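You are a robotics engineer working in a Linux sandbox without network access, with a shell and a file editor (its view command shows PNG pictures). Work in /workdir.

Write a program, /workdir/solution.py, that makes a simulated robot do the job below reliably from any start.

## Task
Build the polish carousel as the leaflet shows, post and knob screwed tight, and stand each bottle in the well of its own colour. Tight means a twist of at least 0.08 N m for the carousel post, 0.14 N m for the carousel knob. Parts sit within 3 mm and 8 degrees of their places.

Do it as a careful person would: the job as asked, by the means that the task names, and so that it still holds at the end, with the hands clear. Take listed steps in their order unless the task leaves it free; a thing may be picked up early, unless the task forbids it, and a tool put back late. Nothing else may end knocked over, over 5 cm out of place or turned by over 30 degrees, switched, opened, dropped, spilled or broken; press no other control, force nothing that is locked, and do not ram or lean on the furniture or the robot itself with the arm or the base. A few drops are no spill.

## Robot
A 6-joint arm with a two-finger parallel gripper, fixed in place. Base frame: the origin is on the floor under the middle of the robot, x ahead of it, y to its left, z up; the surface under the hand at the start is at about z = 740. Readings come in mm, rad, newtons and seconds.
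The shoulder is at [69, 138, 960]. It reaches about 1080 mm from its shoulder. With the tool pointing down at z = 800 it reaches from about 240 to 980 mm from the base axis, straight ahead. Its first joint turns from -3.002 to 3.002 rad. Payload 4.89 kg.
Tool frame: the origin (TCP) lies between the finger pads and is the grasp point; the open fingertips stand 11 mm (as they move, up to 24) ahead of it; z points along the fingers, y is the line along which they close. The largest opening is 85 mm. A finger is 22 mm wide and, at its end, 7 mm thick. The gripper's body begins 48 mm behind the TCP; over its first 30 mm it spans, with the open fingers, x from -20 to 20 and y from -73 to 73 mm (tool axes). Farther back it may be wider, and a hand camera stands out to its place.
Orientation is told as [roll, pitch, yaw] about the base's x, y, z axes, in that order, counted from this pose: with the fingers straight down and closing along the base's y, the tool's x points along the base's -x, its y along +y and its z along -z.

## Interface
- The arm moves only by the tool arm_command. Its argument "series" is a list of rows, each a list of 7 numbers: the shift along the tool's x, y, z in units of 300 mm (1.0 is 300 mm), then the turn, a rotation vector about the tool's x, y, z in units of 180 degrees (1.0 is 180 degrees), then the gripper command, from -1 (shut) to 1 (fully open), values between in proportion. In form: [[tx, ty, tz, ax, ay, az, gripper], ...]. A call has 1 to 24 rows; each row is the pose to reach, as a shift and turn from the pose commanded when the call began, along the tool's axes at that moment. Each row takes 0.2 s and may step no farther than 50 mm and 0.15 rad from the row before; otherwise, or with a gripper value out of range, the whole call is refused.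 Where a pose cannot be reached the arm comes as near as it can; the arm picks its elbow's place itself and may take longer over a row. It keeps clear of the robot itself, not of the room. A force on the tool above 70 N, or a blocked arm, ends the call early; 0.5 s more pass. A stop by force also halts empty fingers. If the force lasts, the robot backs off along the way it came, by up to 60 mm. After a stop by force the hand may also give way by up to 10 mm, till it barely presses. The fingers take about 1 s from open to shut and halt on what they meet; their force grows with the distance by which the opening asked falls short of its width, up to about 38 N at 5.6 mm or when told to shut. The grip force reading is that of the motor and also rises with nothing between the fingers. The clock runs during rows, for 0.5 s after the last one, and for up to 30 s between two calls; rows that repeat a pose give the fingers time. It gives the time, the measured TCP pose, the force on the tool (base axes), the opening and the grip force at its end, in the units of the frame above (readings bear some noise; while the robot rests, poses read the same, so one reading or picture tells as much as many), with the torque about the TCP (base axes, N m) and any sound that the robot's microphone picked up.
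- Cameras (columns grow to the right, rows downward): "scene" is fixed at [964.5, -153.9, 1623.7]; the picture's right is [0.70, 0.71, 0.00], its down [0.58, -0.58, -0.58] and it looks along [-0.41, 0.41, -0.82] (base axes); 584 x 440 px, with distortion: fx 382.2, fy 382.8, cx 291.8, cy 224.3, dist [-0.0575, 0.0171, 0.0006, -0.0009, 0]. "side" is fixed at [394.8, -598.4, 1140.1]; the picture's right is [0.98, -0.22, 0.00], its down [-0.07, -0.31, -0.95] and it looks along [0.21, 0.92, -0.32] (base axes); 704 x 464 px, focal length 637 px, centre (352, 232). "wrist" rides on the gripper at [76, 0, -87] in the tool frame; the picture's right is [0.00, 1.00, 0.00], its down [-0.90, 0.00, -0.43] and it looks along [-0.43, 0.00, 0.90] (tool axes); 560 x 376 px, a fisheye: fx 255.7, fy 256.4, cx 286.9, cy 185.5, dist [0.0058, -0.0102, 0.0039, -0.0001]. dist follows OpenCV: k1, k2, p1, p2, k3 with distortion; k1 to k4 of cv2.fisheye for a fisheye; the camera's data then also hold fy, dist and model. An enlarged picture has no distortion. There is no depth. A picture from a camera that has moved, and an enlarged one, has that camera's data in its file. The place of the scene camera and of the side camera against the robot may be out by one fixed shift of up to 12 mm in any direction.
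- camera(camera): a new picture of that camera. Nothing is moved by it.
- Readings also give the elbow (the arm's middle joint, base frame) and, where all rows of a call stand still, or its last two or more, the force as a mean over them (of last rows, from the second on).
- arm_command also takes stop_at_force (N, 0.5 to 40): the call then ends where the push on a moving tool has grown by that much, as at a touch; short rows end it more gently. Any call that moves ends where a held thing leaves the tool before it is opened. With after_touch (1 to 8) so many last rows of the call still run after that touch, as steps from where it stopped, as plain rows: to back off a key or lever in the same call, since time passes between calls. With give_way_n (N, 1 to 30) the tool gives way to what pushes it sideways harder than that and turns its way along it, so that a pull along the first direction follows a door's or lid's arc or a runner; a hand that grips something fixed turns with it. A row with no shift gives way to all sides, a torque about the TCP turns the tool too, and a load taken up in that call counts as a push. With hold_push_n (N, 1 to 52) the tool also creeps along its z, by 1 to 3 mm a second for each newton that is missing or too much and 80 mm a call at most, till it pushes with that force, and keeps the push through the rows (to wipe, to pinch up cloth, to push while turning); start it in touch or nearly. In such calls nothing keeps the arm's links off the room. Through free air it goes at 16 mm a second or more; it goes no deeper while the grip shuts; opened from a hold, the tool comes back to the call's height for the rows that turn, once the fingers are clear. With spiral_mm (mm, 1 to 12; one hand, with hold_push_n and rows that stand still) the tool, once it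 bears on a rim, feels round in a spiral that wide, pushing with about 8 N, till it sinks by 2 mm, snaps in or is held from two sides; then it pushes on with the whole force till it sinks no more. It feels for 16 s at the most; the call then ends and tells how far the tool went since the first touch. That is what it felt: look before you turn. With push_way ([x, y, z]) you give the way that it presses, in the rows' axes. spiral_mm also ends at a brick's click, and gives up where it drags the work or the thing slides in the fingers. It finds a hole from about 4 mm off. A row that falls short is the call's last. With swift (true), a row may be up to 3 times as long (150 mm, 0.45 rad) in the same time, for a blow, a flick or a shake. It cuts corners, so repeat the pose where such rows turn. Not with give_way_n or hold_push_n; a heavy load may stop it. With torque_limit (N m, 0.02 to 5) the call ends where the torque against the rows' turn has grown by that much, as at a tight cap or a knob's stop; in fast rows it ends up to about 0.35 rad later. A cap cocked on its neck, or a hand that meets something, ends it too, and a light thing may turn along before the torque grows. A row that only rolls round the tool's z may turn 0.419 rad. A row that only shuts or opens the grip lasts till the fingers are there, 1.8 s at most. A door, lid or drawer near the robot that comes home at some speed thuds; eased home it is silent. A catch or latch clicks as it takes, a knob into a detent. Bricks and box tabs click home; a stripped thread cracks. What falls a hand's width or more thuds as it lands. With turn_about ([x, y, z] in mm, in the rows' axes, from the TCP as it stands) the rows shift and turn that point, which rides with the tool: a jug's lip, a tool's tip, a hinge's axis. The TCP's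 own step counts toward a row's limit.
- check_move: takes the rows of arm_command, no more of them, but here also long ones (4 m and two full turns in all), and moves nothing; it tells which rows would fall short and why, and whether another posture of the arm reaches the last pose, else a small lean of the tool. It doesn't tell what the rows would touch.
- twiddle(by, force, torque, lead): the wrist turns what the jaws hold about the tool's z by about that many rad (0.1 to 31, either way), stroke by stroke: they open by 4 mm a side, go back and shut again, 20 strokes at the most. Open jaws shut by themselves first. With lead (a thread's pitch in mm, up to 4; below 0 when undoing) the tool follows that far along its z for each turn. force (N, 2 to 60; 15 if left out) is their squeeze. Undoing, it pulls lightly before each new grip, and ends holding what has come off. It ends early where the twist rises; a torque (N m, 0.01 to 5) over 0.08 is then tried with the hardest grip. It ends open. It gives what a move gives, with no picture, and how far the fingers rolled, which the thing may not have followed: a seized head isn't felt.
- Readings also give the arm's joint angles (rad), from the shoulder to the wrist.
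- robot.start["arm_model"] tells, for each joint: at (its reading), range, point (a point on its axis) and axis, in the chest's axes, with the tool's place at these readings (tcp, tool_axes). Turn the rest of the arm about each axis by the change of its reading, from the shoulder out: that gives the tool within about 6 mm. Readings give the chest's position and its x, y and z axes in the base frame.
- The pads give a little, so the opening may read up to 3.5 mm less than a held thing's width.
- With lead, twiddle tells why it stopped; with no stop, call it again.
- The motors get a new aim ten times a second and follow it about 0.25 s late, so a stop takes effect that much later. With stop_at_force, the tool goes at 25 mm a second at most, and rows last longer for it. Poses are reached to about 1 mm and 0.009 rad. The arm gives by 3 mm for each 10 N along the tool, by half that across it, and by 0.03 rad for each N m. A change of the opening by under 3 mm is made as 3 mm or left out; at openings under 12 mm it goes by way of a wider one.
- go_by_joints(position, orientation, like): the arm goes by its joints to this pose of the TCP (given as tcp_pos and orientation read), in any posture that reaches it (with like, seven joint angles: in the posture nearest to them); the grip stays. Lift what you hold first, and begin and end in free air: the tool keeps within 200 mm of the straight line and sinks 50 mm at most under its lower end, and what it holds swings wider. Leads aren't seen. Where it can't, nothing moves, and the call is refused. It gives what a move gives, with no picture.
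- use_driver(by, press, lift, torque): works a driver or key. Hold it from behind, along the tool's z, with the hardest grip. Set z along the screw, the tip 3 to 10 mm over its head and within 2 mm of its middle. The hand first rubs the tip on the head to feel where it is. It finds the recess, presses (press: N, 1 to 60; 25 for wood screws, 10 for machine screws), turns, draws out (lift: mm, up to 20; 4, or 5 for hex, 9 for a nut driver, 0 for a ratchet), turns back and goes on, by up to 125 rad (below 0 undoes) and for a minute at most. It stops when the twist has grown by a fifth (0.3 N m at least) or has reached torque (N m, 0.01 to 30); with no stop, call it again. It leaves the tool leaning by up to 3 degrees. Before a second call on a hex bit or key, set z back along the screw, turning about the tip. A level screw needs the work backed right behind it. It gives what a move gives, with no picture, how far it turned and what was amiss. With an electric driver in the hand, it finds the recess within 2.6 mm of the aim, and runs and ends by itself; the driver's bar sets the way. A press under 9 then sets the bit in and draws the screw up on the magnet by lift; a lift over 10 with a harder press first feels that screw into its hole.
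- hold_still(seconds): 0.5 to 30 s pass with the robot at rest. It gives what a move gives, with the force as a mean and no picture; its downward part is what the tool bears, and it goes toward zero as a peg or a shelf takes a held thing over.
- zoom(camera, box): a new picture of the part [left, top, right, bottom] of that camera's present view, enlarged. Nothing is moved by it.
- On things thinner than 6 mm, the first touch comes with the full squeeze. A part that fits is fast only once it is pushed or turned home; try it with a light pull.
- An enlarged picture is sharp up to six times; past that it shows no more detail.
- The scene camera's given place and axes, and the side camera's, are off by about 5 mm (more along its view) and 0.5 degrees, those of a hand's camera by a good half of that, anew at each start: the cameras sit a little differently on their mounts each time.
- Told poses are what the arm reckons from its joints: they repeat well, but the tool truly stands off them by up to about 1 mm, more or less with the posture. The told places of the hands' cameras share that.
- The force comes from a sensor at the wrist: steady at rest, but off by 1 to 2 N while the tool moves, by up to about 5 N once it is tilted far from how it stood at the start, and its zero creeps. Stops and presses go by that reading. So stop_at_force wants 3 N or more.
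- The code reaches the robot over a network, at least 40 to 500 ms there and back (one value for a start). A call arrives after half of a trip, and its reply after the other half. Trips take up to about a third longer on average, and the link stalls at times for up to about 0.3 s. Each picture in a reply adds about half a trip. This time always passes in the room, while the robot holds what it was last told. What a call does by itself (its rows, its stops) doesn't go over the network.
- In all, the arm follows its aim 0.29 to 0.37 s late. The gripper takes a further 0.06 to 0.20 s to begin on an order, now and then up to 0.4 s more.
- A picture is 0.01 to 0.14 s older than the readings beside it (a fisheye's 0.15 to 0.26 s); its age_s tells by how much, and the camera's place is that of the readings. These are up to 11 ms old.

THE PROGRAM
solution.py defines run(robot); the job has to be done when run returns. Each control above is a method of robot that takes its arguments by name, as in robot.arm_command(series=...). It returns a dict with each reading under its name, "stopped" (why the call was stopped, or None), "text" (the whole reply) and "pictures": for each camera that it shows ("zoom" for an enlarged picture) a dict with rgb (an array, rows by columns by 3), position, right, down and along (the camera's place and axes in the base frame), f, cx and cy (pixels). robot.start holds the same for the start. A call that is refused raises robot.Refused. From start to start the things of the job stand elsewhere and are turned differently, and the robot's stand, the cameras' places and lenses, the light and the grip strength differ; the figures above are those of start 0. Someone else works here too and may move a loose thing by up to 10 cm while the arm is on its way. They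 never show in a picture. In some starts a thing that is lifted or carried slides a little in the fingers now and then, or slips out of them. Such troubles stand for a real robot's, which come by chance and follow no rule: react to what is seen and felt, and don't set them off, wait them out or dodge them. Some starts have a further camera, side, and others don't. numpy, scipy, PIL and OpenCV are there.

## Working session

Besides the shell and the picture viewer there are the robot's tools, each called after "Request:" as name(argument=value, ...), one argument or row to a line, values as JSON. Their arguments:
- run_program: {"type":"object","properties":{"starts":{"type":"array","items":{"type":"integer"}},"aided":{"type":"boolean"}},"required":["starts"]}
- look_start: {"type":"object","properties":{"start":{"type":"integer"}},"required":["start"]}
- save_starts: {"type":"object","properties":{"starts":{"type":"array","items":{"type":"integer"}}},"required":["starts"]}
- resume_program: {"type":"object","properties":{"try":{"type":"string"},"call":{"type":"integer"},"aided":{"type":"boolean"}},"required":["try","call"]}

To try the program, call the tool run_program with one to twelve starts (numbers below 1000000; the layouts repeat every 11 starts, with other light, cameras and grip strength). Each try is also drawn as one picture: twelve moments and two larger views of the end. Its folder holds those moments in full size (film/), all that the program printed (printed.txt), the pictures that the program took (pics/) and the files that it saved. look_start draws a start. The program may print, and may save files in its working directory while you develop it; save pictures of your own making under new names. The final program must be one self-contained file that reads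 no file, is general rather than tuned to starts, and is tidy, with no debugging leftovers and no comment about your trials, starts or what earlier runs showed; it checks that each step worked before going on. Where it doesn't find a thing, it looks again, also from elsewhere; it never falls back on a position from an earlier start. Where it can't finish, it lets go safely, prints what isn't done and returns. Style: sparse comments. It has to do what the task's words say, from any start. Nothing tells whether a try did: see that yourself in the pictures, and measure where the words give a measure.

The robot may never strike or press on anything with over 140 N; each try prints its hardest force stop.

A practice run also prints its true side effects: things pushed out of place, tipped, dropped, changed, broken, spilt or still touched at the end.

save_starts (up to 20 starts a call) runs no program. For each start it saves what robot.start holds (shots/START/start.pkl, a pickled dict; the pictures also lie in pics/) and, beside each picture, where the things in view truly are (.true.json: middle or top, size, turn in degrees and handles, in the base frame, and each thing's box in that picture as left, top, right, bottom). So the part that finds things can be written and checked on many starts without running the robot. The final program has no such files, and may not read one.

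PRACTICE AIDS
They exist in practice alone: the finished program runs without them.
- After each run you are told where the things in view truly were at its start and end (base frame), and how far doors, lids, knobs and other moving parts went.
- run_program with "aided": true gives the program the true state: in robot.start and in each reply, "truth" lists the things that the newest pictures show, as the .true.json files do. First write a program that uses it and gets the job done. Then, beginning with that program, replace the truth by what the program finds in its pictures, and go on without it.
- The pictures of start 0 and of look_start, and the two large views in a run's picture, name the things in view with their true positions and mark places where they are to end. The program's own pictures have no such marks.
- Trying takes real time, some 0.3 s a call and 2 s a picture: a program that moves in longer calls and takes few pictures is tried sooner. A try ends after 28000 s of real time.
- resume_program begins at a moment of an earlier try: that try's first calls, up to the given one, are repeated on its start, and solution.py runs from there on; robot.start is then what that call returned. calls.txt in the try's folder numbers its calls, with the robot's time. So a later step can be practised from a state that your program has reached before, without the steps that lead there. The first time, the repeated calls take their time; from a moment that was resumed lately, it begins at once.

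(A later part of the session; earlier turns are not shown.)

```bash
cd /workdir && sed -n 1,520p solution.py
```

```text
"""Builds the polish carousel and stands each bottle in the well of its colour. Lengths in mm, angles in rad."""
import copy
from collections import namedtuple
from functools import lru_cache
from itertools import chain, product, takewhile

import cv2
import numpy as np
from scipy.optimize import linear_sum_assignment
from scipy.spatial.transform import Rotation

UP = np.array([0.0, 0.0, 1.0])
TOOL_DOWN = np.diag([-1.0, 1.0, -1.0])
TABLE_Z = 740.0
MAT_THICKNESS = 6.0
LEAFLET_HEIGHT = 250.0
DISC_THICKNESS = 4.0
THREAD_LEAD = 1.25
WELL_RING = {'large tier': 77.8, 'small tier': 39.75}
BOTTLES = {'large tier': ['red', 'orange', 'yellow', 'green', 'teal', 'blue', 'purple', 'pink'],
           'small tier': ['white', 'beige', 'brown', 'grey', 'black']}
TIER_OF = {colour: tier for tier, colours in BOTTLES.items() for colour in colours}

# The leaflet's steps, and the height of each part's foot in the finished carousel.
STEPS = [['post'], ['large tier'], BOTTLES['large tier'], ['pink sleeve'], ['small tier'], ['black sleeve'],
         ['knob'], BOTTLES['small tier']]
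NAMES = ['base'] + [name for step in STEPS for name in step]
SEATS = {'base': 0, 'post': 22, 'large tier': 22, 'pink sleeve': 52, 'small tier': 104, 'black sleeve': 134,
         'knob': 180}
POST_TOP = 189.0
CAROUSEL_RADIUS = 97.5
THREAD_START = {'post': 4.0, 'knob': 8.0}
TIGHTENING_TORQUE = {'post': 0.13, 'knob': 0.19}

# Where each kind is gripped: height on its axis, how far ahead of the TCP that point may be, width, leans of the tool.
Grip = namedtuple('Grip', 'height depths width leans')
GRIPS = {'post': Grip(133, [12], 14, [0, -0.35, 0.35]),
         'knob': Grip(13, [14, 17], 29, [0, -0.35, 0.35]),
         'large tier': Grip(23, [12], 28, [-0.7]),
         'small tier': Grip(24, [17, 19], 28, [0, -0.2, 0.2]),
         'pink sleeve': Grip(38, [12], 24, [-0.6, 0.6, -0.7, 0]),
         'black sleeve': Grip(28, [10], 24, [0, -0.35, 0.35, -0.65]),
         'bottle': Grip(53, [11], 16, [0, -0.3, 0.3, -0.55, 0.55, -0.72, 0.72])}
FINGER_PLAY = 20.0
WIDEST = 85.0
HOVER = 95.0
EDGE_MARGIN = 95.0

# Colours as they look beside the white table.
MAT_COLOUR = (0.42, 0.54, 0.67)
COLOURS = {'red': (0.6, 0.02, 0.1), 'orange': (0.86, 0.41, 0.04), 'yellow': (0.94, 0.83, 0.08),
           'green': (0.04, 0.53, 0.22), 'teal': (0.07, 0.62, 0.69), 'blue': (0.08, 0.29, 0.77),
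           'purple': (0.33, 0.06, 0.6), 'pink': (0.92, 0.44, 0.69), 'white': (0.93, 0.93, 0.96),
           'beige': (0.68, 0.55, 0.41), 'brown': (0.3, 0.14, 0.06), 'grey': (0.43, 0.46, 0.51),
           'black': (0.02, 0.04, 0.08), 'pink sleeve': (0.58, 0.24, 0.47), 'black sleeve': (0.02, 0.09, 0.17),
           'knob': (0.76, 0.63, 0.28), 'post': (0.33, 0.42, 0.51), 'peg': (0.2, 0.3, 0.42)}


def well_centres(kind):
    return circle(len(BOTTLES[kind])) * WELL_RING[kind] + DISC_THICKNESS * UP


@lru_cache(maxsize=None)
def circle(count):
    angles = np.arange(count) * 2 * np.pi / count
    return np.c_[np.cos(angles), np.sin(angles), np.zeros(count)]


def tier_shape(kind, radius):
    wells = [(x, y, z, 16, 18, 18, 16.5, 'TtBb') for x, y, z in well_centres(kind)]
    return [(0, 0, 0, 4, radius, radius, 7.2, 'T'), (0, 0, 4, 30, 14, 14, 7.2, 'TtS')] + wells


# A shape is a list of upright frusta: x, y, foot z, top z, foot radius, top radius, bore radius, and the edges
# that show in a picture (T/B outer top/bottom rim, t/b inner rims, S the two sides, g for clear glass).
SHAPES = {
    'base': [(0, 0, 0, 10, 69.1, 69.1, 0, 'TB'), (0, 0, 10, 19, 69.1, 24, 0, ''), (0, 0, 19, 22, 24, 20, 0, 'T'),
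             (0, 0, 22, 31.2, 3.9, 3.9, 0, 'BS'), (0, 0, 31.2, 32, 3.9, 3, 0, 'T')],
    'post': [(0, 0, 166.2, 167, 3.9, 3, 0, 'T'), (0, 0, 158, 166.2, 3.9, 3.9, 0, 'BS'),
             (0, 0, 156, 158, 7, 5.6, 0, 'T'), (0, 0, 0, 156, 7, 7, 0, 'BS')],
    'large tier': tier_shape('large tier', 97.5),
    'small tier': tier_shape('small tier', 59.5),
    'pink sleeve': [(0, 0, 0, 52, 12, 12, 7.2, 'TtBbS')],
    'black sleeve': [(0, 0, 0, 44, 12, 12, 7.2, 'TtBbS')],
    'knob': [(0, 0, 0, 16.8, 14.5, 14.5, 0, 'TBS'), (0, 0, 16.8, 22, 14.5, 11.2, 0, 'T')],
    'peg': [(0, 0, 0, 10, 5, 5, 0, 'TBS')],
    'bottle': [(0, 0, 1, 29, 14.2, 14.5, 0, 'BSg'), (0, 0, 5.8, 30, 12.7, 13, 0, 'BS'),
               (0, 0, 30, 35.5, 13, 9, 0, ''), (0, 0, 35.5, 69, 8.9, 6.6, 0, 'TBS')],
}
LEAST_SCORE = {'base': 0.5, 'post': 0.3, 'large tier': 0.5, 'small tier': 0.5, 'pink sleeve': 0.55,
               'black sleeve': 0.5, 'knob': 0.55, 'bottle': 0.38, 'peg': 0.4}
LEAST_SCORE_LYING = {**LEAST_SCORE, 'post': 0.56, 'bottle': 0.32}
LEAST_SCORE_IN_HAND = 0.3
LEAST_SCORE_CLOSE_UP = 0.22
LEAST_SCORE_AT_PLACE = {kind: min(score, 0.4 if kind in BOTTLES else 0.35) for kind, score in LEAST_SCORE.items()}


class Trouble(Exception):
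    """A step did not go as expected."""


def turn(vector):
    return Rotation.from_rotvec(vector).as_matrix()


def turn_of(matrix):
    return Rotation.from_matrix(matrix).as_rotvec()


def turn_onto(a, b):
    axis = np.cross(a, b)
    return turn(unit(axis) * np.arctan2(norm(axis), a @ b))


def norm(v):
    return np.linalg.norm(v, axis=-1)


def unit(v):
    return v / (norm(v)[..., None] + 1e-12)


def wrap(angle):
    return (angle + np.pi) % (2 * np.pi) - np.pi


def at_height(point, z):
    return np.array([point[0], point[1], z], float)


def tool_axes(yaw, lean=0.0):
    """Tool pointing down; a negative lean tips the wrist toward the camera's side."""
    return turn(yaw * UP) @ turn([0, lean, 0]) @ TOOL_DOWN


def points_down(axes):
    return axes[2, 2] < -0.995


class Thing:
    """A part with the pose of the middle of its foot."""

    def __init__(self, name, pos=(0, 0, 0), axes=None):
        self.name, self.kind = name, 'bottle' if name in TIER_OF else name
        self.pos = np.array(pos, float)
        self.axes = np.eye(3) if axes is None else axes
        self.shape = SHAPES[self.kind]
        self.height = max(s[3] for s in self.shape)
        self.radius = max(s[5] for s in self.shape)
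        self.score = 0.0

    @property
    def label(self):
        return f'{self.name} bottle' if self.name in TIER_OF else self.name

    @property
    def axis(self):
        return self.axes[:, 2]

    @property
    def middle(self):
        return self.along(self.height / 2)

    @property
    def head(self):
        """Middle and radius of a ball round the thing's upper end."""
        half = min(self.height / 2, 35)
        return self.along(self.height - half), np.hypot(half, self.radius) + 8

    @property
    def upright(self):
        return self.axis[2] > 0.9

    @property
    def least_score(self):
        return (LEAST_SCORE if self.upright else LEAST_SCORE_LYING)[self.kind]

    @property
    def yaw(self):
        return np.arctan2(self.axes[1, 0], self.axes[0, 0])

    def along(self, height):
        return self.pos + height * self.axis

    def to_world(self, points):
        return points @ self.axes.T + self.pos

    def posed(self, pos, axes=None):
        other = copy.copy(self)
        other.pos, other.axes = np.array(pos, float), self.axes if axes is None else axes
        return other

    def shaped(self, shape):
        other = copy.copy(self)
        other.shape = shape
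        return other

    def within(self, origin, axes):
        return self.posed(axes.T @ (self.pos - origin), axes.T @ self.axes)

    def spun(self, angle):
        return self.posed(self.pos, self.axes @ turn(angle * UP))

    def turned(self, vector, pivot):
        return self.posed(pivot + turn(vector) @ (self.pos - pivot), turn(vector) @ self.axes)

    def laid(self, spot, heading):
        axes = turn(heading * UP) @ turn([0, np.pi / 2, 0])
        return self.posed(spot + self.radius * UP - self.height / 2 * axes[:, 2], axes)

    def outline(self, eye, spacing):
        """Points and directions of the edges that can be seen from eye."""
        local = (eye - self.pos) @ self.axes
        points, ways = [], []
        for x, y, z0, z1, r0, r1, bore, edges in self.shape:
            for key, r, z in (('T', r1, z1), ('B', r0, z0), ('t', bore, z1), ('b', bore, z0)):
                if key in edges:
                    ring = circle(max(10, int(2 * np.pi * min(r, 50) / spacing)))
                    points.append(ring * r + [x, y, z])
                    ways.append(ring[:, [1, 0, 2]] * [-1, 1, 0])
            e = local - [x, y, z0]
            cosine = (r0 + (r1 - r0) / (z1 - z0) * e[2]) / (np.hypot(e[0], e[1]) + 1e-9)
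            if 'S' in edges and abs(cosine) < 1:
                length = min((z1 - z0) * norm(unit(e)[:2]), 40 if self.upright else 160)
                count = max(int(length / spacing), 2)
                share = (np.arange(count)[:, None] + 0.5) / count
                for side in (-1, 1):
                    angle = np.arctan2(e[1], e[0]) + side * np.arccos(cosine)
                    out = np.array([np.cos(angle), np.sin(angle), 0])
                    a, b = out * r0 + [x, y, z0], out * r1 + [x, y, z1]
                    points.append(a + (b - a) * share)
                    ways.append(np.tile(unit(b - a), (count, 1)))
        points, ways = self.to_world(np.vstack(points)), np.vstack(ways) @ self.axes.T
        seen = ~self.hides(points, eye)
        return points[seen], ways[seen]

    def hides(self, points, eye, grow=-0.15):
        p = (points - self.pos) @ self.axes
        d = unit((eye - points) @ self.axes)
        hidden = np.zeros(len(p), bool)
        middle = [0, 0, self.height / 2] - p
        if ((middle ** 2).sum(1) - (middle * d).sum(1) ** 2 > (self.radius + self.height / 2) ** 2).all():
            return hidden
        dz = np.where(abs(d[:, 2]) < 1e-6, 1e-6, d[:, 2])
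        a = (d[:, :2] ** 2).sum(1)
        for x, y, z0, z1, r0, r1, bore, _ in (s for s in self.shape if 'g' not in s[7]):
            t0, t1 = (z0 - p[:, 2]) / dz, (z1 - p[:, 2]) / dz
            near, far = np.maximum(np.minimum(t0, t1), 0), np.maximum(t0, t1)
            q = p[:, :2] - [x, y]
            slope = (r1 - r0) / (z1 - z0)
            r, dr = r0 + grow + slope * (p[:, 2] - z0), slope * dz
            b = (q * d[:, :2]).sum(1)
            t = np.stack([near, far, np.clip((r * dr - b) / (a - dr * dr + 1e-12), near, far)])
            off = a * t * t + 2 * b * t + (q * q).sum(1)
            outside_bore = off.max(0) > (bore - grow) ** 2 if bore else True
            hidden |= (far > near) & (off < (r + dr * t) ** 2).any(0) & outside_bore
        return hidden

    def columns(self):
        """Upright cylinders (x, y, radius, top) that cover the thing and all beneath it."""
        if abs(self.axis[2]) > 0.97:
            return [(*self.to_world(np.array([x, y, z1]))[:2], max(r0, r1),
                     max(self.along(z0)[2], self.along(z1)[2])) for x, y, z0, z1, r0, r1, _, _ in self.shape]
        spots = [self.along(h) for h in np.linspace(4, self.height - 4, 2 + int(self.height / 10))]
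        return [(x, y, self.radius + 1, z + self.radius * norm(self.axis[:2])) for x, y, z in spots]


class View:
    """An enlarged (hence undistorted) picture of the wrist camera."""

    def __init__(self, picture, mount):
        self.rgb = picture['rgb']
        self.told_eye = np.array(picture['position'], float)
        self.told_axes = turn(turn_of(np.array([picture['right'], picture['down'], picture['along']], float).T))
        self.f, self.centre = picture['f'], np.array([picture['cx'], picture['cy']])
        self.set_mount(mount)
        self.smooth = self.tones(0.9)
        self.fields = {}
        self.light = np.ones(3)
        self.clear = np.zeros(self.rgb.shape[:2], np.uint8)
        self.clear[3:-3, 3:-3] = 1

    def tones(self, blur):
        return cv2.GaussianBlur(np.sqrt(self.rgb.astype(np.float32) + 8) * 20, (0, 0), blur)

    def blank(self, points):
        cv2.fillConvexPoly(self.clear, cv2.convexHull(self.project(points.reshape(-1, 3)).astype(np.int32)), 0)

    def set_mount(self, mount):
        self.eye = self.told_eye + self.told_axes @ mount[:3]
        self.axes = self.told_axes @ turn(mount[3:])

    def project(self, points):
        q = (points - self.eye) @ self.axes
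        return np.clip(q[..., :2] / np.maximum(q[..., 2:], 1.0) * self.f + self.centre, -9000, 9000)

    def pixel_size(self, point):
        return max((point - self.eye) @ self.axes[:, 2], 20.0) / self.f

    def shows(self, pixels):
        return sample(self.clear, pixels, cv2.INTER_NEAREST) > 0

    def edge_field(self, blur):
        """Doubled-angle direction of the colour edges, of length near 1 wherever there is a distinct edge."""
        level = max(0, int(round(2 * np.log2(blur))))
        if level not in self.fields:
            blur = 2 ** (level / 2)
            image = self.tones(blur)
            gx, gy = (cv2.Sobel(image, cv2.CV_32F, *order, scale=blur / 8) for order in ((1, 0), (0, 1)))
            xx, xy, yy = (gx * gx).sum(2), (gx * gy).sum(2), (gy * gy).sum(2)
            self.fields[level] = np.dstack([xx - yy, 2 * xy]) / (xx + yy + 16)[..., None]
        return self.fields[level]

    def edges_of(self, thing, spacing, others=()):
        points, ways = thing.outline(self.eye, spacing)
        pixels = self.project(points)
        normals = unit(self.project(points + 0.1 * ways) - pixels)[:, ::-1] * [-1, 1]
        seen = self.shows(pixels)
        for other in others:
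            seen &= ~other.hides(points, self.eye)
        return points, pixels, normals, seen

    def nearest_edges(self, pixels, normals, reach):
        """Offset along each normal to the likeliest edge, and that edge's strength."""
        steps = np.arange(-np.ceil(reach) - 1, np.ceil(reach) + 1.1, 0.5)
        profile = sample(self.smooth, pixels[:, None] + normals[:, None] * steps[:, None], cv2.INTER_CUBIC)
        slope = norm(profile[:, 2:] - profile[:, :-2])
        before, here, after, steps = slope[:, :-2], slope[:, 1:-1], slope[:, 2:], steps[2:-2]
        merit = np.sqrt(here) * ((here >= before) & (here >= after)) * np.exp(-0.7 * (steps / reach) ** 2)
        best = np.arange(len(merit)), merit.argmax(1)
        shift = 0.5 * (before[best] - after[best]) / (before[best] - 2 * here[best] + after[best] - 1e-6)
        return steps[best[1]] + 0.5 * np.clip(shift, -1, 1), here[best] * (merit[best] > 0)


def sample(image, pixels, mode=cv2.INTER_LINEAR):
    grid = pixels.astype(np.float32).reshape(len(pixels), -1, 2)
    return cv2.remap(image, grid, None, mode).reshape(pixels.shape[:-1] + image.shape[2:])


def grid_around(half, step):
    x, y = np.meshgrid(*(np.arange(-n, n + 1) * step for n in np.ones(2) * half // step), indexing='ij')
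    return np.dstack([x, y, 0 * x])


def match(views, thing, shifts, blur, others=()):
    """How well the pictures' edges follow the thing's outline (1 at best), for each shift of the thing."""
    total, weight = np.zeros(len(shifts)), np.zeros(len(shifts))
    for view in views:
        size = view.pixel_size(thing.middle)
        beyond = abs(view.project(thing.middle) - len(view.rgb) / 2).max() - len(view.rgb) / 2
        if beyond * size > thing.radius + thing.height / 2:
            continue
        points, _, normals, seen = view.edges_of(thing, max(2.0, 2.5 * blur, thing.radius / 20), others)
        if others:
            points, normals = points[seen], normals[seen]
        if len(points) < 8:
            continue
        pixels = view.project(points + shifts[:, None])
        doubled = np.c_[normals[:, 0] ** 2 - normals[:, 1] ** 2, 2 * normals[:, 0] * normals[:, 1]]
        shown = view.shows(pixels) * (min(len(points) / 30, 1) if others else 1)
        total += ((sample(view.edge_field(blur / size), pixels) * doubled).sum(2) * shown).mean(1)
        weight += shown.mean(1)
    return total / np.maximum(weight, 0.6)


def search(views, thing, half, step, postures=None, others=()):
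    """The best matching copy of the thing within half of its place."""
    shifts = grid_around(half, step).reshape(-1, 3)
    found = []
    for posture in postures or [thing]:
        scores = match(views, posture, shifts, 0.65 * step, others)
        found.append(posture.posed(posture.pos + shifts[scores.argmax()]))
        found[-1].score = scores.max()
    return max(found, key=lambda t: t.score)


def edge_equations(view, thing, pivot, reach, others):
    """Rows for a shift and turn of the thing and of the camera on its mount, the gaps to close, their weights."""
    size = view.pixel_size(thing.middle)
    points, pixels, normals, seen = view.edges_of(thing, max(1.0, 3 * size), others)
    if seen.sum() < 8:
        return np.zeros((0, 12)), np.zeros(0), np.zeros(0)
    points, pixels, normals = points[seen], pixels[seen], normals[seen]
    gaps, strength = view.nearest_edges(pixels, normals, max(reach / size, 1.5))
    q = (points - view.eye) @ view.axes
    across = np.c_[normals, -(normals * q[:, :2]).sum(1) / q[:, 2]]
    world = across @ view.axes.T
    rows = np.c_[world, np.cross(points - pivot, world), -across, -np.cross(q, across)]
    return rows, gaps * q[:, 2] / view.f, np.clip(strength / 8, 0, 1) ** 2


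def refine(views, thing, slack, reaches=(2.0, 1.2, 0.7, 0.4), frame=None, pivot=None, others=(), mount=None):
    """Fits the thing's pose to the edges. slack: how far it may shift along and turn about the frame's axes.

    With mount given, that error of the camera's mounting is fitted too, in place."""
    frame = np.eye(3) if frame is None else frame
    pivot = thing.middle if pivot is None else pivot
    scale = np.r_[slack, np.repeat([3.0, 0.005], 3) * (mount is not None)]
    start, state = thing, np.zeros(12)
    for reach in reaches:
        parts = [edge_equations(view, thing, pivot, reach, others) for view in views]
        rows, gaps, trust = (np.concatenate(column) for column in zip(*parts))
        rows = np.c_[rows[:, :3] @ frame, rows[:, 3:6] @ frame, rows[:, 6:]] * scale
        step = np.zeros(12)
        for _ in range(6):
            weights = 2 * trust / (1 + ((gaps - rows @ step) / (0.3 * reach)) ** 2)
            step = np.linalg.solve((rows.T * weights) @ rows + np.eye(12), rows.T @ (weights * gaps) - state)
        state += step
        shift, spin = frame @ (state * scale)[:3], turn(frame @ (state * scale)[3:6])
        thing = start.posed(pivot + shift + spin @ (start.pos - pivot), spin @ start.axes)
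        if mount is not None:
            mount += (step * scale)[6:]
            for view in views:
                view.set_mount(mount)
    thing.score = match(views, thing, np.zeros((1, 3)), 0.5, others)[0]
    return thing


def refit(views, thing, slack, half, others):
    """Fits the thing where it is thought to be, or within half of there if it matches clearly better."""
    starts = thing, search(views, thing, half, 1.5, others=others)
    kept, moved = (refine(views, t, slack, (2.5, 1.5, 0.8, 0.5), t.axes, t.head[0], others) for t in starts)
    return moved if moved.score > kept.score + 0.08 else kept


def fit_in_hand(view, held, across, pivot, most_tip):
    """Fits a thing that may have slid between the pads, tipped about the line across them or, if a tier, spun."""
    model = held
    if held.kind == 'bottle' and unit(view.eye - held.middle) @ held.axis > 0.75:
        model = held.shaped(held.shape[-1:])  # from above only the cap is sure: a well looks like the bottle's foot
    frame = np.c_[np.cross(across, held.axis), across, held.axis]
    slack = [0.5, 0.3, 0.7, 0.4 / held.height, 0.7 / held.height, 0.05 * (held.kind in BOTTLES)]

    def merit(thing):
        moved, tip = thing.to_world((pivot - held.pos) @ held.axes) - pivot, norm(thing.axis - held.axis)
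        return thing.score - 0.025 * (norm(moved) + 0.7 * moved[2]) - min(2.5 * tip, 0.08 + 0.4 * tip, 0.2)

    starts = []
    slides = np.r_[np.arange(-3, 4)[:, None] * frame[:, 0], np.arange(-9, 4)[:, None] * held.axis] * 1.5
    spins = np.arange(-6, 7) * 0.04 if held.kind in BOTTLES else [0]
    for tip, spin in product(np.arange(-most_tip, most_tip + 0.02, 0.04), spins):
        thing = model.spun(spin).turned(tip * across, pivot)
        for slide, score in zip(slides, match([view], thing, slides, 0.9)):
            starts.append(thing.posed(thing.pos + slide))
            starts[-1].score = score
    starts = [model] + sorted(starts, key=merit)[-6:]
    seen = max((refine([view], t, slack, (1.5, 1, 0.6, 0.4, 0.3), frame, pivot) for t in starts), key=merit)
    return seen.shaped(held.shape)


def finger_tip(opening):
    return 24 - 13 * (opening / WIDEST) ** 2.5


def hand_boxes(opening):
    """The hand as boxes (low corner, high corner) in the tool frame; the first eight are the fingers."""
    half, tip = opening / 2, finger_tip(opening)
    finger = [((-11, half, tip - 10), (11, half + 8, tip)), ((-11, half, tip - 38), (11, half + 14, tip - 10)),
              ((-15, half, tip - 58), (15, half + 28, tip - 38)),
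              ((-20, half, tip - 78), (20, min(half + 42, 73), tip - 58))]
    mirrored = [((a[0], -b[1], a[2]), (b[0], -a[1], b[2])) for a, b in finger]
    body = [((-20, -40, -70), (20, 40, -48)), ((-20, -72, -100), (20, 72, -58)), ((-38, -38, -190), (38, 38, -90)),
            ((-56, -20, -125), (-34, 20, -80)), ((62, -14, -118), (92, 14, -82)), ((38, -6, -128), (98, 6, -102))]
    return np.array(finger + mirrored + body, float)


def box_points(box, spacing):
    lines = [np.linspace(a, b, 2 + int((b - a) / spacing)) for a, b in box.T]
    points = np.stack(np.meshgrid(*lines), -1).reshape(-1, 3)
    return points[((points == box[0]) | (points == box[1])).any(1)]


class Arm:
    """Moves in the base frame. Rows count from the commanded pose, which is not told, so it is tracked here."""

    def __init__(self, robot):
        self.robot = robot
        self.read(robot.start)
        self.aim, self.aim_axes, self.samples = self.tcp, self.axes, 3
        self.opening = self.width
        self.mount = np.zeros(6)
        self.lens = robot.start['pictures']['wrist']
        self.eye = self.axes.T @ (self.lens['position'] - self.tcp)
        self.eye_axes = self.axes.T @ np.array([self.lens[key] for key in ('right', 'down', 'along')]).T
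        model = robot.start['arm_model']
        joints = np.array(model['point']) + robot.start['chest position']
        side = np.array(model['axis'][1])
        flat = joints - np.outer((joints - joints[0]) @ side, side)
        forward, wrist_axis = np.array(model['tool_axes'][2]), np.array(model['axis'][5])
        to_tcp = np.array(model['tcp']) + robot.start['chest position'] - joints[5]
        self.shoulder = joints[0]
        self.offsets = (joints - joints[0]) @ side
        self.upper, self.fore = norm(flat[3] - flat[1]), norm(flat[4] - flat[3])
        self.wrist, self.hand = -to_tcp @ wrist_axis, to_tcp @ forward

    def read(self, reply):
        self.reply = reply
        self.tcp = np.array(reply['tcp_pos'], float)
        self.axes = Rotation.from_euler('xyz', reply['orientation']).as_matrix() @ TOOL_DOWN
        self.width = reply['gripper_width']

    def posture(self, tcp, axes):
        """Spare reach, last joint's angle and spheres (x, y, z, r) round the links, for a pose of the tool."""
        hand = tcp - self.hand * axes[:, 2]
        out = hand - self.shoulder
        swing = np.arctan2(out[1], out[0]) - np.arcsin(min(1.0, self.offsets[5] / norm(out[:2])))
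        side = np.array([-np.sin(swing), np.cos(swing), 0])
        back = unit(np.cross(side, axes[:, 2]))
        wrist = hand + self.wrist * back
        span = wrist - self.offsets[5] * side - self.shoulder
        length = norm(span)
        ahead = (length ** 2 + self.upper ** 2 - self.fore ** 2) / (2 * length)
        rise = np.sqrt(max(self.upper ** 2 - ahead ** 2, 0))
        elbow = self.shoulder + (ahead * span + rise * np.cross(span, side)) / length
        spheres = np.r_[np.c_[np.linspace(hand, wrist, 3), [62] * 3],
                        np.c_[np.linspace(wrist, self.shoulder + span, 3), [62] * 3],
                        np.c_[np.linspace(self.shoulder + span, elbow, 9), [50] * 9]]
        from_stand = max(span[2] + 60, norm(span[:2]) - 260)
        from_body = min(length - 158, norm(out[:2]) - self.offsets[5] - 60, norm((tcp - self.shoulder)[:2]) - 225)
        spare = min(self.upper + self.fore - length, from_stand, from_body)
```

```bash
cd /workdir && sed -n 520,1020p solution.py
```

```text
        spare = min(self.upper + self.fore - length, from_stand, from_body)
        return spare, np.arctan2(np.cross(back, axes[:, 0]) @ axes[:, 2], back @ axes[:, 0]), spheres

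    def reaches(self, tcp, axes):
        spare, roll, _ = self.posture(tcp, axes)
        return spare > 6 and abs(roll) < 2.85

    def heading(self, tcp, axes):
        """The tool's yaw, counted so that the last joint never passes its end between two headings."""
        out = tcp - self.shoulder
        middle = np.arctan2(out[1], out[0]) - self.posture(tcp, axes)[1]
        return middle + wrap(np.arctan2(-axes[0, 1], axes[1, 1]) - middle)

    def line(self, start, end, step=45.0):
        (p0, a0), (p1, a1) = start, end
        spin = self.heading(p1, a1) - self.heading(p0, a0)
        rest = turn_of(a0.T @ turn(-spin * UP) @ a1)
        count = int(max(norm(p1 - p0) / step, (abs(spin) + norm(rest)) / 0.14)) + 1
        return [(p0 + t * (p1 - p0), turn(t * spin * UP) @ a0 @ turn(t * rest))
                for t in np.arange(1, count + 1) / count]

    def follow(self, poses, touch=None):
        """Goes through the poses; True if it stopped at a touch."""
        options = {'stop_at_force': touch} if touch else {}
        for first in range(0, len(poses), 24):
            part = poses[first:first + 24]
            rows = [np.r_[self.aim_axes.T @ (p - self.aim) / 300, turn_of(self.aim_axes.T @ a) / np.pi,
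                          2 * min(self.opening / WIDEST, 1) - 1].tolist() for p, a in part]
            self.read(self.robot.arm_command(series=rows, **options))
            origin, (self.aim, self.aim_axes) = self.aim, part[-1]
            stopped = self.reply['stopped']
            if touch and stopped and 'as much as was asked' in stopped:
                way = unit(self.aim - origin)
                self.aim = origin + way * (way @ (self.tcp - origin))
                return True
            if stopped or norm(self.tcp - self.aim) > 8 or norm(turn_of(self.axes @ self.aim_axes.T)) > 0.04:
                self.rest()
                raise Trouble(stopped or 'the arm fell short of its pose')
        return False

    def rest(self):
        self.read(self.robot.hold_still(seconds=0.5))
        self.aim, self.aim_axes, self.samples = self.tcp, self.axes, 1

    def travel(self, *waypoints, step=45.0, settle=2):
        poses = [(self.aim, self.aim_axes)]
        for waypoint in waypoints:
            poses += self.line(poses[-1], waypoint, step)
        turned = norm(turn_of(poses[0][1].T @ poses[-1][1])) > 0.02
        self.follow(poses[1:] + poses[-1:] * settle)
        if settle:
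            self.aim = (self.aim + self.tcp) / 2
        if settle and turned:
            self.samples = min(self.samples + 1, 8)
            self.aim_axes = turn(turn_of(self.axes @ self.aim_axes.T) / self.samples) @ self.aim_axes

    def shift(self, by, step=20.0, touch=None, settle=0):
        poses = self.line((self.aim, self.aim_axes), (self.aim + by, self.aim_axes), step)
        return self.follow(poses + poses[-1:] * settle, touch)

    def grip(self, opening):
        self.opening = opening
        self.follow([(self.aim, self.aim_axes)] * 2)

    def look(self, points, radius):
        """An enlarged picture of balls round the points, as far as the camera sees them."""
        q = ((np.atleast_2d(points) - self.tcp) @ self.axes - self.eye) @ self.eye_axes
        size, centre = np.array(self.lens['rgb'].shape[1::-1]), np.array([self.lens['cx'], self.lens['cy']])
        low, high = -centre / self.lens['f'], (size - centre) / self.lens['f']
        spread = np.arcsin(np.minimum(radius / norm(q), 0.7))[:, None]
        middle = np.clip(np.arctan2(q[:, :2], q[:, 2:]), low + 0.1, high - 0.1)
        corners = np.tan(np.clip([(middle - spread).min(0), (middle + spread).max(0)], low, high))
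        corners = unit(corners) * np.arctan(norm(corners))[:, None] * self.lens['f'] + centre
        reply = self.robot.zoom(camera='wrist', box=corners.astype(int).ravel().tolist())
        view = View(reply['pictures']['zoom'], self.mount)
        for box in hand_boxes(self.width)[:10] + [[-0.3], [0.3]]:
            view.blank(box_points(box, 999) @ self.axes.T + self.tcp)
        return view

    def vantage(self, point, distance, yaw=0.0, lean=0.0):
        """A reachable pose from which the camera sees the point clear of the fingers."""
        axes = tool_axes(yaw, lean)
        tcp = point - axes @ (self.eye + distance * unit(np.array([-0.22, 0, 1])))
        easy = at_height(self.shoulder + 550 * unit(at_height(tcp - self.shoulder, 0)), tcp[2])
        return next((p for p in np.linspace(tcp, easy, 40) if self.reaches(p, axes)), easy), axes


class Ground:
    """The mat's rectangle, and the height of mat and table."""

    def __init__(self, views, mat_z):
        self.mat_z = mat_z
        grid = grid_around(800, 3) + at_height(np.mean([v.eye for v in views], 0), mat_z)
        votes = np.zeros(grid.shape[:2])
        for view in views:
            pixels = view.project(grid)
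            shown, tone = view.shows(pixels), np.log(sample(view.rgb, pixels) + 5.0)
            if shown.any():
                blue = tone[..., 2] - tone[..., 0]
                bright = shown & (tone[..., 0] >= np.percentile(tone[..., 0][shown], 85))
                blue -= np.clip(np.median(blue[bright]), -0.2, 0.1)
                votes += shown * np.where((blue > 0.28) & (tone[..., 1] > tone[..., 0]), 1, -1)
        mask = cv2.morphologyEx((votes > 0).astype(np.uint8), cv2.MORPH_OPEN, np.ones((3, 3)))
        count, labels, stats, _ = cv2.connectedComponentsWithStats(cv2.dilate(mask, np.ones((9, 9))))
        if count < 2 or stats[1:, 4].max() < 1500:
            raise Trouble('the mat is not in view')
        cells = grid[(labels == 1 + stats[1:, 4].argmax()) & (mask > 0)]
        frames = [turn(angle * UP) for angle in np.radians(np.arange(-45, 45, 0.25))]
        bounds = [np.percentile(cells @ frame, [0.5, 99.5], axis=0) for frame in frames]
        best = np.argmin([np.ptp(b, axis=0)[:2].prod() for b in bounds])
        self.axes, self.centre = frames[best], frames[best] @ bounds[best].mean(0)
        self.half = np.ptp(bounds[best], axis=0)[:2] / 2 + 3

    def local(self, points):
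        return (points - self.centre) @ self.axes

    def outside(self, points):
        return (abs(self.local(points)[..., :2]) - self.half).max(-1)

    def on_table(self, points):
        return (self.outside(points) < 190) & (abs(self.local(points)[..., 0] - 35) < self.half[0] + 60)

    def under(self, points):
        points = np.array(points, float)
        points[..., 2] = self.mat_z - MAT_THICKNESS * (self.outside(points) > 7)
        return points

    def bear(self, thing):
        """The thing, lifted if a fit has sunk it into the ground."""
        foot = thing.along(0 if thing.upright else min(thing.height / 2, 18))
        lowest = foot[2] - thing.radius * norm(thing.axis[:2])
        return thing.posed(thing.pos + max(self.under(foot)[2] - lowest, 0) * UP)

    def gauge_light(self, view):
        points = self.under(grid_around(400, 8).reshape(-1, 3) + view.eye)
        outside, pixels = self.outside(points), view.project(points)
        use = view.shows(pixels) & (abs(outside) > 8) & self.on_table(points)
        if use.sum() > 10:
            own = np.where(outside[use, None] < 0, MAT_COLOUR, 1.0)
            view.light = np.median(sample(view.rgb, pixels[use]) / own, axis=0)


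def colours_at(view, points, others=()):
    seen = view.shows(view.project(points))
    for other in others:
        seen &= ~other.hides(points, view.eye)
    return list(sample(view.rgb, view.project(points))[seen] / view.light)


def median_colour(colours):
    return np.median(colours, axis=0) if colours else np.array(MAT_COLOUR)


def colour_of(views, thing, others=()):
    """The colour of the side of the last part in the thing's shape, with the table as white."""
    x, y, z0, z1, r0, r1, _, _ = thing.shape[-1]
    colours = []
    for view in views:
        toward = unit((view.eye - thing.pos) @ thing.axes - [x, y, z1])
        angle, share = np.meshgrid(np.arctan2(toward[1], toward[0]) + np.linspace(-0.9, 0.9, 5),
                                   np.linspace(0.25, 0.85, 1 + int(20 * norm(toward[:2]) ** 2)))
        r = r0 + (r1 - r0) * share
        points = np.dstack([x + r * np.cos(angle), y + r * np.sin(angle), z0 + (z1 - z0) * share])
        colours += colours_at(view, thing.to_world(points.reshape(-1, 3)), others)
    return median_colour(colours)


def colour_gap(colour, name):
    """How unlike the named thing a colour is; brightness counts less than hue."""
    if name not in COLOURS:
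        return 0.0
    gap = np.log((colour + 0.15) / (np.array(COLOURS[name]) + 0.15))
    return norm(gap - 0.6 * gap.mean())


def index_wells(views, tier):
    """The tier, spun by whole wells so that the colours of their rims run in the leaflet's order."""
    names = BOTTLES[tier.kind]
    colours = []
    for x, y, _, top, _, outer, inner, _ in tier.shape[2:]:
        rim = tier.to_world(circle(40) * (outer + inner) / 2 + [x, y, top - 1])
        colours.append(median_colour([c for view in views for c in colours_at(view, rim)]))
    gaps = np.array([[colour_gap(colour, name) ** 2 for colour in colours] for name in names])
    first = np.argmin([np.trace(np.roll(gaps, -i, axis=1)) for i in range(len(names))])
    return tier.spun(2 * np.pi * first / len(names))


def edginess(views, grid, reach, explained=()):
    """For each cell of the ground, the share of edges near it in the pictures (1 where none shows it)."""
    total, count = np.full(grid.shape[:2], 1e-3), np.full(grid.shape[:2], 1e-3)
    window = (1 + 2 * int(reach / norm((grid[1, 0] - grid[0, 0])[:2])),) * 2
    for view in views:
        edges = norm(view.edge_field(1.4)) ** 2
        for thing in explained:
            points = view.edges_of(thing, 4)[1]
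            if len(points):
                hull = cv2.convexHull(points.astype(np.int32))
                cv2.polylines(cv2.fillConvexPoly(edges, hull, 0), [hull], True, 0, 9)
        pixels = view.project(grid)
        shown = view.shows(pixels)
        total += shown * cv2.blur(sample(edges, pixels) * shown, window)
        count += shown
    return total / count


def postures(kind, lying):
    """The ways in which a kind of thing can stand, or lie, at the origin."""
    thing = Thing(kind)
    if lying:
        return [thing.laid(thing.pos, heading) for heading in np.arange(0, 2 * np.pi, min(15 / thing.height, 0.3))]
    if kind in BOTTLES:
        return [thing.spun(angle) for angle in np.arange(0, 2 * np.pi / len(BOTTLES[kind]), 5 / WELL_RING[kind])]
    return [thing]


def slack_of(thing):
    """How far a fit may shift and turn a thing that rests on the ground, in its own axes."""
    if thing.upright:
        return [3, 3, 0.5, 0, 0, 0.1 * (thing.kind in BOTTLES)]
    return [0.7, 3, 3, 0.15, 0.03 * (thing.kind != 'post'), 0]


def sweep(views, shapes, grid, cells, others, least=0.25):
    """Copies of the shapes, fitted at those cells of the ground where they match best."""
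    step = norm((grid[1, 0] - grid[0, 0])[:2])
    best, which = np.zeros(grid.shape[:2]), np.zeros(grid.shape[:2], int)
    index = np.argwhere(cells)
    tiles = (index // 26) @ [1000, 1]
    for tile in np.unique(tiles):
        at = tuple(index[tiles == tile].T)
        middle = grid[at].mean(0)
        near = sorted(views, key=lambda v: norm(v.project(shapes[0].middle + middle) - len(v.rgb) / 2))[:3]
        scores = np.array([match(near, s.posed(s.pos + middle), grid[at] - middle, 0.6 * step) for s in shapes])
        best[at], which[at] = scores.max(0), scores.argmax(0)
    peaks = np.argwhere((best >= cv2.dilate(best, np.ones((7, 7)))) & (best > least))
    found = []
    for at in sorted(map(tuple, peaks), key=lambda at: -best[at])[:int(400 / shapes[0].radius) + 4]:
        thing = shapes[which[at]].posed(shapes[which[at]].pos + grid[at])
        found.append(refine(views, thing, slack_of(thing), (step, 0.6 * step, 1.5, 1), thing.axes, others=others))
    return found


def settle_lying_post(views, post):
    """Fits the post more finely than the sweep does, with its stud at the end that shows one."""
    post = search(views, post, 14, 2, [post.turned(a * UP, post.middle) for a in np.arange(-3, 4) * 0.02])
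    reverse = post.turned(np.pi * UP, post.along(79))
    ways = [refine(views, t, slack_of(t), (2.5, 1.5, 1), t.axes) for t in (post, reverse)]
    return max(ways, key=lambda t: search(views, t.shaped(t.shape[:2]), 3, 1).score)


def leaning_post(views, peg):
    """The best fit for a post that has dropped back askew onto the peg."""
    posts = [Thing('post', peg.pos, turn(tilt)) for tilt in grid_around(0.31, 0.03).reshape(-1, 3)]
    return refine(views, search(views, peg, 0, 2.5, posts), [2, 2, 2, 0.05, 0.05, 0], (3, 2, 1.5, 1))


def side_gaps(a, b):
    """The level gaps between two sets of upright cylinders (x, y, radius, height)."""
    a, b = np.asarray(a), np.asarray(b)
    return np.hypot(a[:, None, 0] - b[:, 0], a[:, None, 1] - b[:, 1]) - a[:, None, 2] - b[:, 2]


def room_at(grid, columns):
    return np.array([side_gaps(row * [1, 1, 0], columns).min(1) for row in grid])


def choose(views, candidates, names, fixed):
    """Gives each name to the candidate that suits it best in shape and colour; no two may overlap."""
    claims = []
    for thing in candidates:
        colour = colour_of(views, thing, fixed)
        for name in names:
            merit = thing.score - thing.least_score - 0.6 * colour_gap(colour, name) ** 2
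            if Thing(name).kind == thing.kind and merit > 0:
                claims.append((merit + thing.radius / 100, name, thing))
    chosen = {}
    for _, name, thing in sorted(claims, key=lambda claim: -claim[0]):
        taken = [*fixed, *chosen.values()]
        if name not in chosen and all(side_gaps(thing.columns(), t.columns()).min() > -9 for t in taken):
            chosen[name] = copy.copy(thing)
            chosen[name].name = name
    return chosen


def recognise(views, ground, names, fixed):
    """Finds the named things on the mat and the table round it, standing or lying."""
    grid = ground.under(grid_around(ground.half + [100, 190], 2.5) @ ground.axes.T + ground.centre)
    kinds = sorted({Thing(name).kind for name in names}, key=lambda kind: (-Thing(kind).radius, kind))
    candidates, chosen = [], {}
    for lying, kind in product((False, True), kinds):
        sure = [t for t in chosen.values() if t.score > 1.4 * t.least_score and (lying or t.radius > 50)]
        broad = Thing(kind).radius > 50
        if lying and broad or sum(t.kind == kind for t in sure) == sum(Thing(n).kind == kind for n in names):
            continue
        cells = grid[::2, ::2] if lying or broad else grid
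        likely = (edginess(views, cells + 12 * UP, 20, [*fixed, *sure]) > 0.12) & ground.on_table(cells)
        if kind == 'post':
            likely &= ground.outside(cells) < 25
        found = sweep(views, postures(kind, lying), cells, likely, fixed)
        candidates += [settle_lying_post(views, t) for t in found[:12]] if lying and kind == 'post' else found
        chosen = choose(views, candidates, names, fixed)
    return chosen


def find_pegs(views, ground, things):
    """Further stubs, of the mat's own colour, that stand out of the mat between the things."""
    grid = ground.under(grid_around(ground.half - 12, 2) @ ground.axes.T + ground.centre)
    bare = room_at(grid, [column for thing in things for column in thing.columns()]) > 3
    pegs = sweep(views, [Thing('peg')], grid, bare, things, least=0.15)
    return [p for p in pegs if p.score > p.least_score and colour_gap(colour_of(views, p, things), 'peg') < 0.5]


Plan = namedtuple('Plan', 'cost take put')


@lru_cache(maxsize=None)
def hand_points(*openings):
    boxes = [box for opening in openings for box in hand_boxes(min(opening, WIDEST))[:8]]
    return np.vstack([box_points(box, 8) for box in boxes] + [box_points(box, 13) for box in hand_boxes(0)[8:]])


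def holds_of(thing):
    """Ways to hold a thing: its pose in the tool frame, and a cost."""
    grip = GRIPS[thing.kind]
    height, options = grip.height, product(grip.leans, grip.depths)
    if not thing.upright:
        leans = [sign * lean for sign in (-1, 1) for lean in (0.75, 0.95, 1.25, 1.57, 1.85, 2.1)]
        options = [(lean, 24 - (past_axis - 11 * abs(np.cos(lean))) / abs(np.sin(lean)))
                   for lean in leans for past_axis in (11.5, 8.5, 5) if past_axis < thing.radius]
        height = min(height, 90)
    for lean, depth in options:
        axes = tool_axes(0, lean).T
        awkward = 12 * (lean > 0) + 200 * (lean != 0 and thing.kind in ('small tier', *THREAD_START))
        yield thing.posed(depth * UP - height * axes[:, 2], axes), awkward + (20 if thing.upright else 1.5) * depth
    if not thing.upright and thing.height < WIDEST - 12:
        for side, past_axis in product((-1, 1), (9, 6, 3)):
            axes, depth = turn([side * np.pi / 2, 0, 0]), finger_tip(thing.height) - past_axis
            yield thing.posed(depth * UP - thing.height / 2 * axes[:, 2], axes), 120 - 5 * past_axis


def is_endwise(hold):
    return abs(hold.axis[1]) > 0.9


def width_of(hold):
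    return hold.height if is_endwise(hold) else GRIPS[hold.kind].width


def tool_pose(thing, hold):
    axes = thing.axes @ hold.axes.T
    return thing.pos - axes @ hold.pos, axes


def clearances(undersides, columns):
    """For each column, the least room that the parts leave beside it or above it."""
    return np.maximum(side_gaps(undersides, columns), undersides[:, 3:] - columns[:, 3]).min(0, initial=99)


class Bench:
    """What stands where, and which poses and paths of the hand are clear of it."""

    def __init__(self, arm, ground):
        self.arm, self.ground = arm, ground
        self.loose, self.placed = {}, []
        self.centre = None
        self.yaws = {}
        self.thread_left = dict(THREAD_START)
        self.pegs, self.bad_poses = [], []

    def seat(self, name):
        """The named thing at its place in the carousel."""
        if name in TIER_OF:
            tier = self.seat(TIER_OF[name])
            return Thing(name, tier.to_world(well_centres(tier.kind)[BOTTLES[tier.kind].index(name)]))
        yaw = self.yaws.get(name, self.yaws.get('large tier', 0.0))
        return Thing(name, self.centre + (SEATS[name] + self.thread_left.get(name, 0)) * UP, turn(yaw * UP))

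    def undone(self, names):
        return [name for name in names if name not in self.placed or name in self.thread_left]

    def recentre(self, part):
        """Takes the carousel to be where one of its parts was seen."""
        self.centre = at_height(part.along(part.height), self.centre[2])
        if part.kind in BOTTLES:
            self.yaws[part.name] = part.yaw

    def things(self, but=None):
        return [t for t in [*map(self.seat, self.placed), *self.loose.values()] if t.name != but]

    def columns(self, but=None):
        return np.array([column for t in self.things(but) + self.pegs for column in t.columns()]).reshape(-1, 4)

    def undersides(self, tcp, axes, openings, hold=None):
        """The hand, the wrist and what is held, as upright cylinders (x, y, radius, bottom)."""
        own = hand_points(*map(round, openings))
        hand, links = own @ axes.T + tcp, self.arm.posture(tcp, axes)[2]
        parts = [np.c_[hand[:, :2], 0 * own[:, 0], hand[:, 2]], np.c_[links[:, [0, 1, 3]], links[:, 2] - links[:, 3]]]
        if hold is not None:
            spine = np.linspace(hold.pos, hold.along(hold.height), 8) @ axes.T + tcp
            sag = hold.radius * norm((axes @ hold.axis)[:2])
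            parts.append(np.c_[spine[:, :2], [hold.radius] * 8, spine[:, 2] - sag])
        return np.vstack(parts)

    def allows(self, tcp, axes):
        """Within the arm's reach, and no farther beyond the mat's ends than the table is free."""
        parts = self.undersides(tcp, axes, [WIDEST])
        along = abs((parts[:, :2] - self.ground.centre[:2]) @ self.ground.axes[:2, 1]) + parts[:, 2]
        return self.arm.reaches(tcp, axes) and along.max() < self.ground.half[1] + 200

    def behind_mat(self, parts):
        """How far each part reaches into the room behind the mat where the leaflet leans."""
        beyond = (parts[:, :2] - self.ground.centre[:2]) @ self.ground.axes[:2, 0] + parts[:, 2]
        height = parts[:, 3] - self.ground.mat_z
        return np.maximum(beyond - self.ground.half[0] - 10 - 0.25 * height, 0) * (height < LEAFLET_HEIGHT)

    def cost(self, tcp, axes, width, columns):
        """How awkward it is to open and shut the fingers in this pose; infinite where it can't be done."""
        lean = np.arccos(np.clip(-axes[2, 2], -1, 1))
        if lean > 1.05 or not (self.arm.reaches(tcp + HOVER * UP, axes) and self.allows(tcp, axes)):
            return np.inf
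        parts = self.undersides(tcp, axes, [width, width + FINGER_PLAY])
        floor = parts[:, 3] - self.ground.under(parts[:, :3])[:, 2] - 6 * (norm(parts[:, :2] - tcp[:2]) > 50)
        columns = columns[norm(columns[:, :2] - tcp[:2]) < 130 + 300 * lean]
        parts = parts[parts[:, 3] < self.ground.mat_z + LEAFLET_HEIGHT]
        gaps = clearances(parts, columns)
        if floor.min() < 1.5 or gaps.min(initial=99) < 1.5:
            return np.inf
        crowding = (np.maximum(18 - gaps, 0) ** 2).sum() / 12
        crowding += 0.5 * self.behind_mat(parts).max(initial=0)
        failures = sum(norm(tcp - p) < 40 and norm(turn_of(axes @ a.T)) < 0.4 for p, a in self.bad_poses)
        return crowding + 150 * failures + 20 * lean + abs(self.arm.posture(tcp, axes)[1])

    def options(self, places, hold, spins=None):
        """Costs and tool poses for having the held thing at any of the places, spun about its axis."""
        spins = np.arange(36) * np.pi / 18 if spins is None else spins
        columns = self.columns(but=hold.name)
        poses = [tool_pose(place.spun(spin), hold) for place in places for spin in spins]
        costs = [self.cost(tcp, axes, width_of(hold), columns) + 30 * abs(axes[2, 1]) for tcp, axes in poses]
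        return np.array(costs), poses

    def plan(self, thing, places):
        """The best pair of tool poses for bringing the thing to one of the places, or None."""
        plans = []
        for hold, cost in holds_of(thing):
            takes, take_poses = self.options([thing], hold)
            if np.isfinite(takes).any():
                puts, put_poses = self.options(places, hold)
                i, j = [(takes + puts).argmin()] * 2 if thing.kind in BOTTLES else (takes.argmin(), puts.argmin())
                plans.append(Plan(cost + takes[i] + puts[j], take_poses[i], put_poses[j]))
        return min((p for p in plans if np.isfinite(p.cost)), key=lambda p: p.cost, default=None)

    def raised(self, tcp, axes, hold, columns, in_passing=False):
        """The tool's place, lifted until everything on the table passes beneath it."""
        parts = self.undersides(tcp, axes, [self.arm.width], hold)
        columns = columns[columns[:, 3] > self.ground.mat_z + 70]
        tops = np.where(side_gaps(parts, columns) < 22, columns[:, 3], 0).max(1, initial=self.ground.mat_z + 70)
        rise = tops + 16 - parts[:, 3]
        if in_passing:
            over = np.minimum(4 * self.behind_mat(parts), self.ground.mat_z + LEAFLET_HEIGHT - parts[:, 3])
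            rise = np.maximum(rise, over)
        return tcp + max(rise.max(), 0) * UP

    def way_off_edge(self, hold, columns):
        """Places of the tool that bring a bottle in from the table's near edge before it is lifted high."""
        arm, ground, paths = self.arm, self.ground, [[]]
        if hold and hold.kind == 'bottle':
            x, _, height = ground.local(arm.aim + arm.aim_axes @ hold.middle)
            lacking = EDGE_MARGIN - ground.half[0] - x
            for angle in (0, 0.3, -0.3, 0.6, -0.6, 0.9, -0.9) if lacking > 15 and height < 40 else ():
                way = ground.axes @ [1, np.tan(angle), 0]
                path = arm.aim + 11 * UP + np.outer(np.arange(0, lacking + 4, 8), way)
                paths.append(list(takewhile(lambda p: self.passes(p, hold, columns), path)))
        path = max(paths, key=len)
        return [path[0], path[-1], path[-1]] if len(path) > 2 else []

    def passes(self, tcp, hold, columns):
        parts = self.undersides(tcp, self.arm.aim_axes, [self.arm.width], hold)
        return clearances(parts, columns).min() > 4 and self.arm.reaches(tcp, self.arm.aim_axes)

    def route(self, tcp, axes, hold):
        """Waypoints: straight up, across over all that is in the way, straight down."""
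        arm, columns = self.arm, self.columns(but=hold and hold.name)
        low = [(p, arm.aim_axes) for p in [arm.aim, *self.way_off_edge(hold, columns)]]
        first = self.raised(*low[-1], hold, columns), arm.aim_axes
        last = self.raised(tcp, axes, hold, columns), axes
        poses = [first]
        for p, a in arm.line(first, last, 36)[:-1]:
            inward = (self.raised(q, a, hold, columns, True) for q in np.linspace(p, self.easy_spot(p[2]), 40))
            poses.append((next((q for q in inward if self.allows(q, a) and arm.reaches(q + 50 * UP, a)), p), a))
        poses.append(last)
        needed = np.array([max(p[2] for p, _ in poses[max(i - 1, 0):i + 2]) for i in range(len(poses))])
        heights = np.minimum(np.maximum.accumulate(needed), np.maximum.accumulate(needed[::-1])[::-1])
        poses = [(at_height(p, z), a) for (p, a), z in zip(poses, heights)]
        return [*low[1:], poses[0], *poses, poses[-1], (tcp, axes)]

    def easy_spot(self, z):
        return at_height(self.arm.shoulder + 560 * unit(at_height(self.ground.centre - self.arm.shoulder, 0)), z)


class Job:
    def __init__(self, robot):
```

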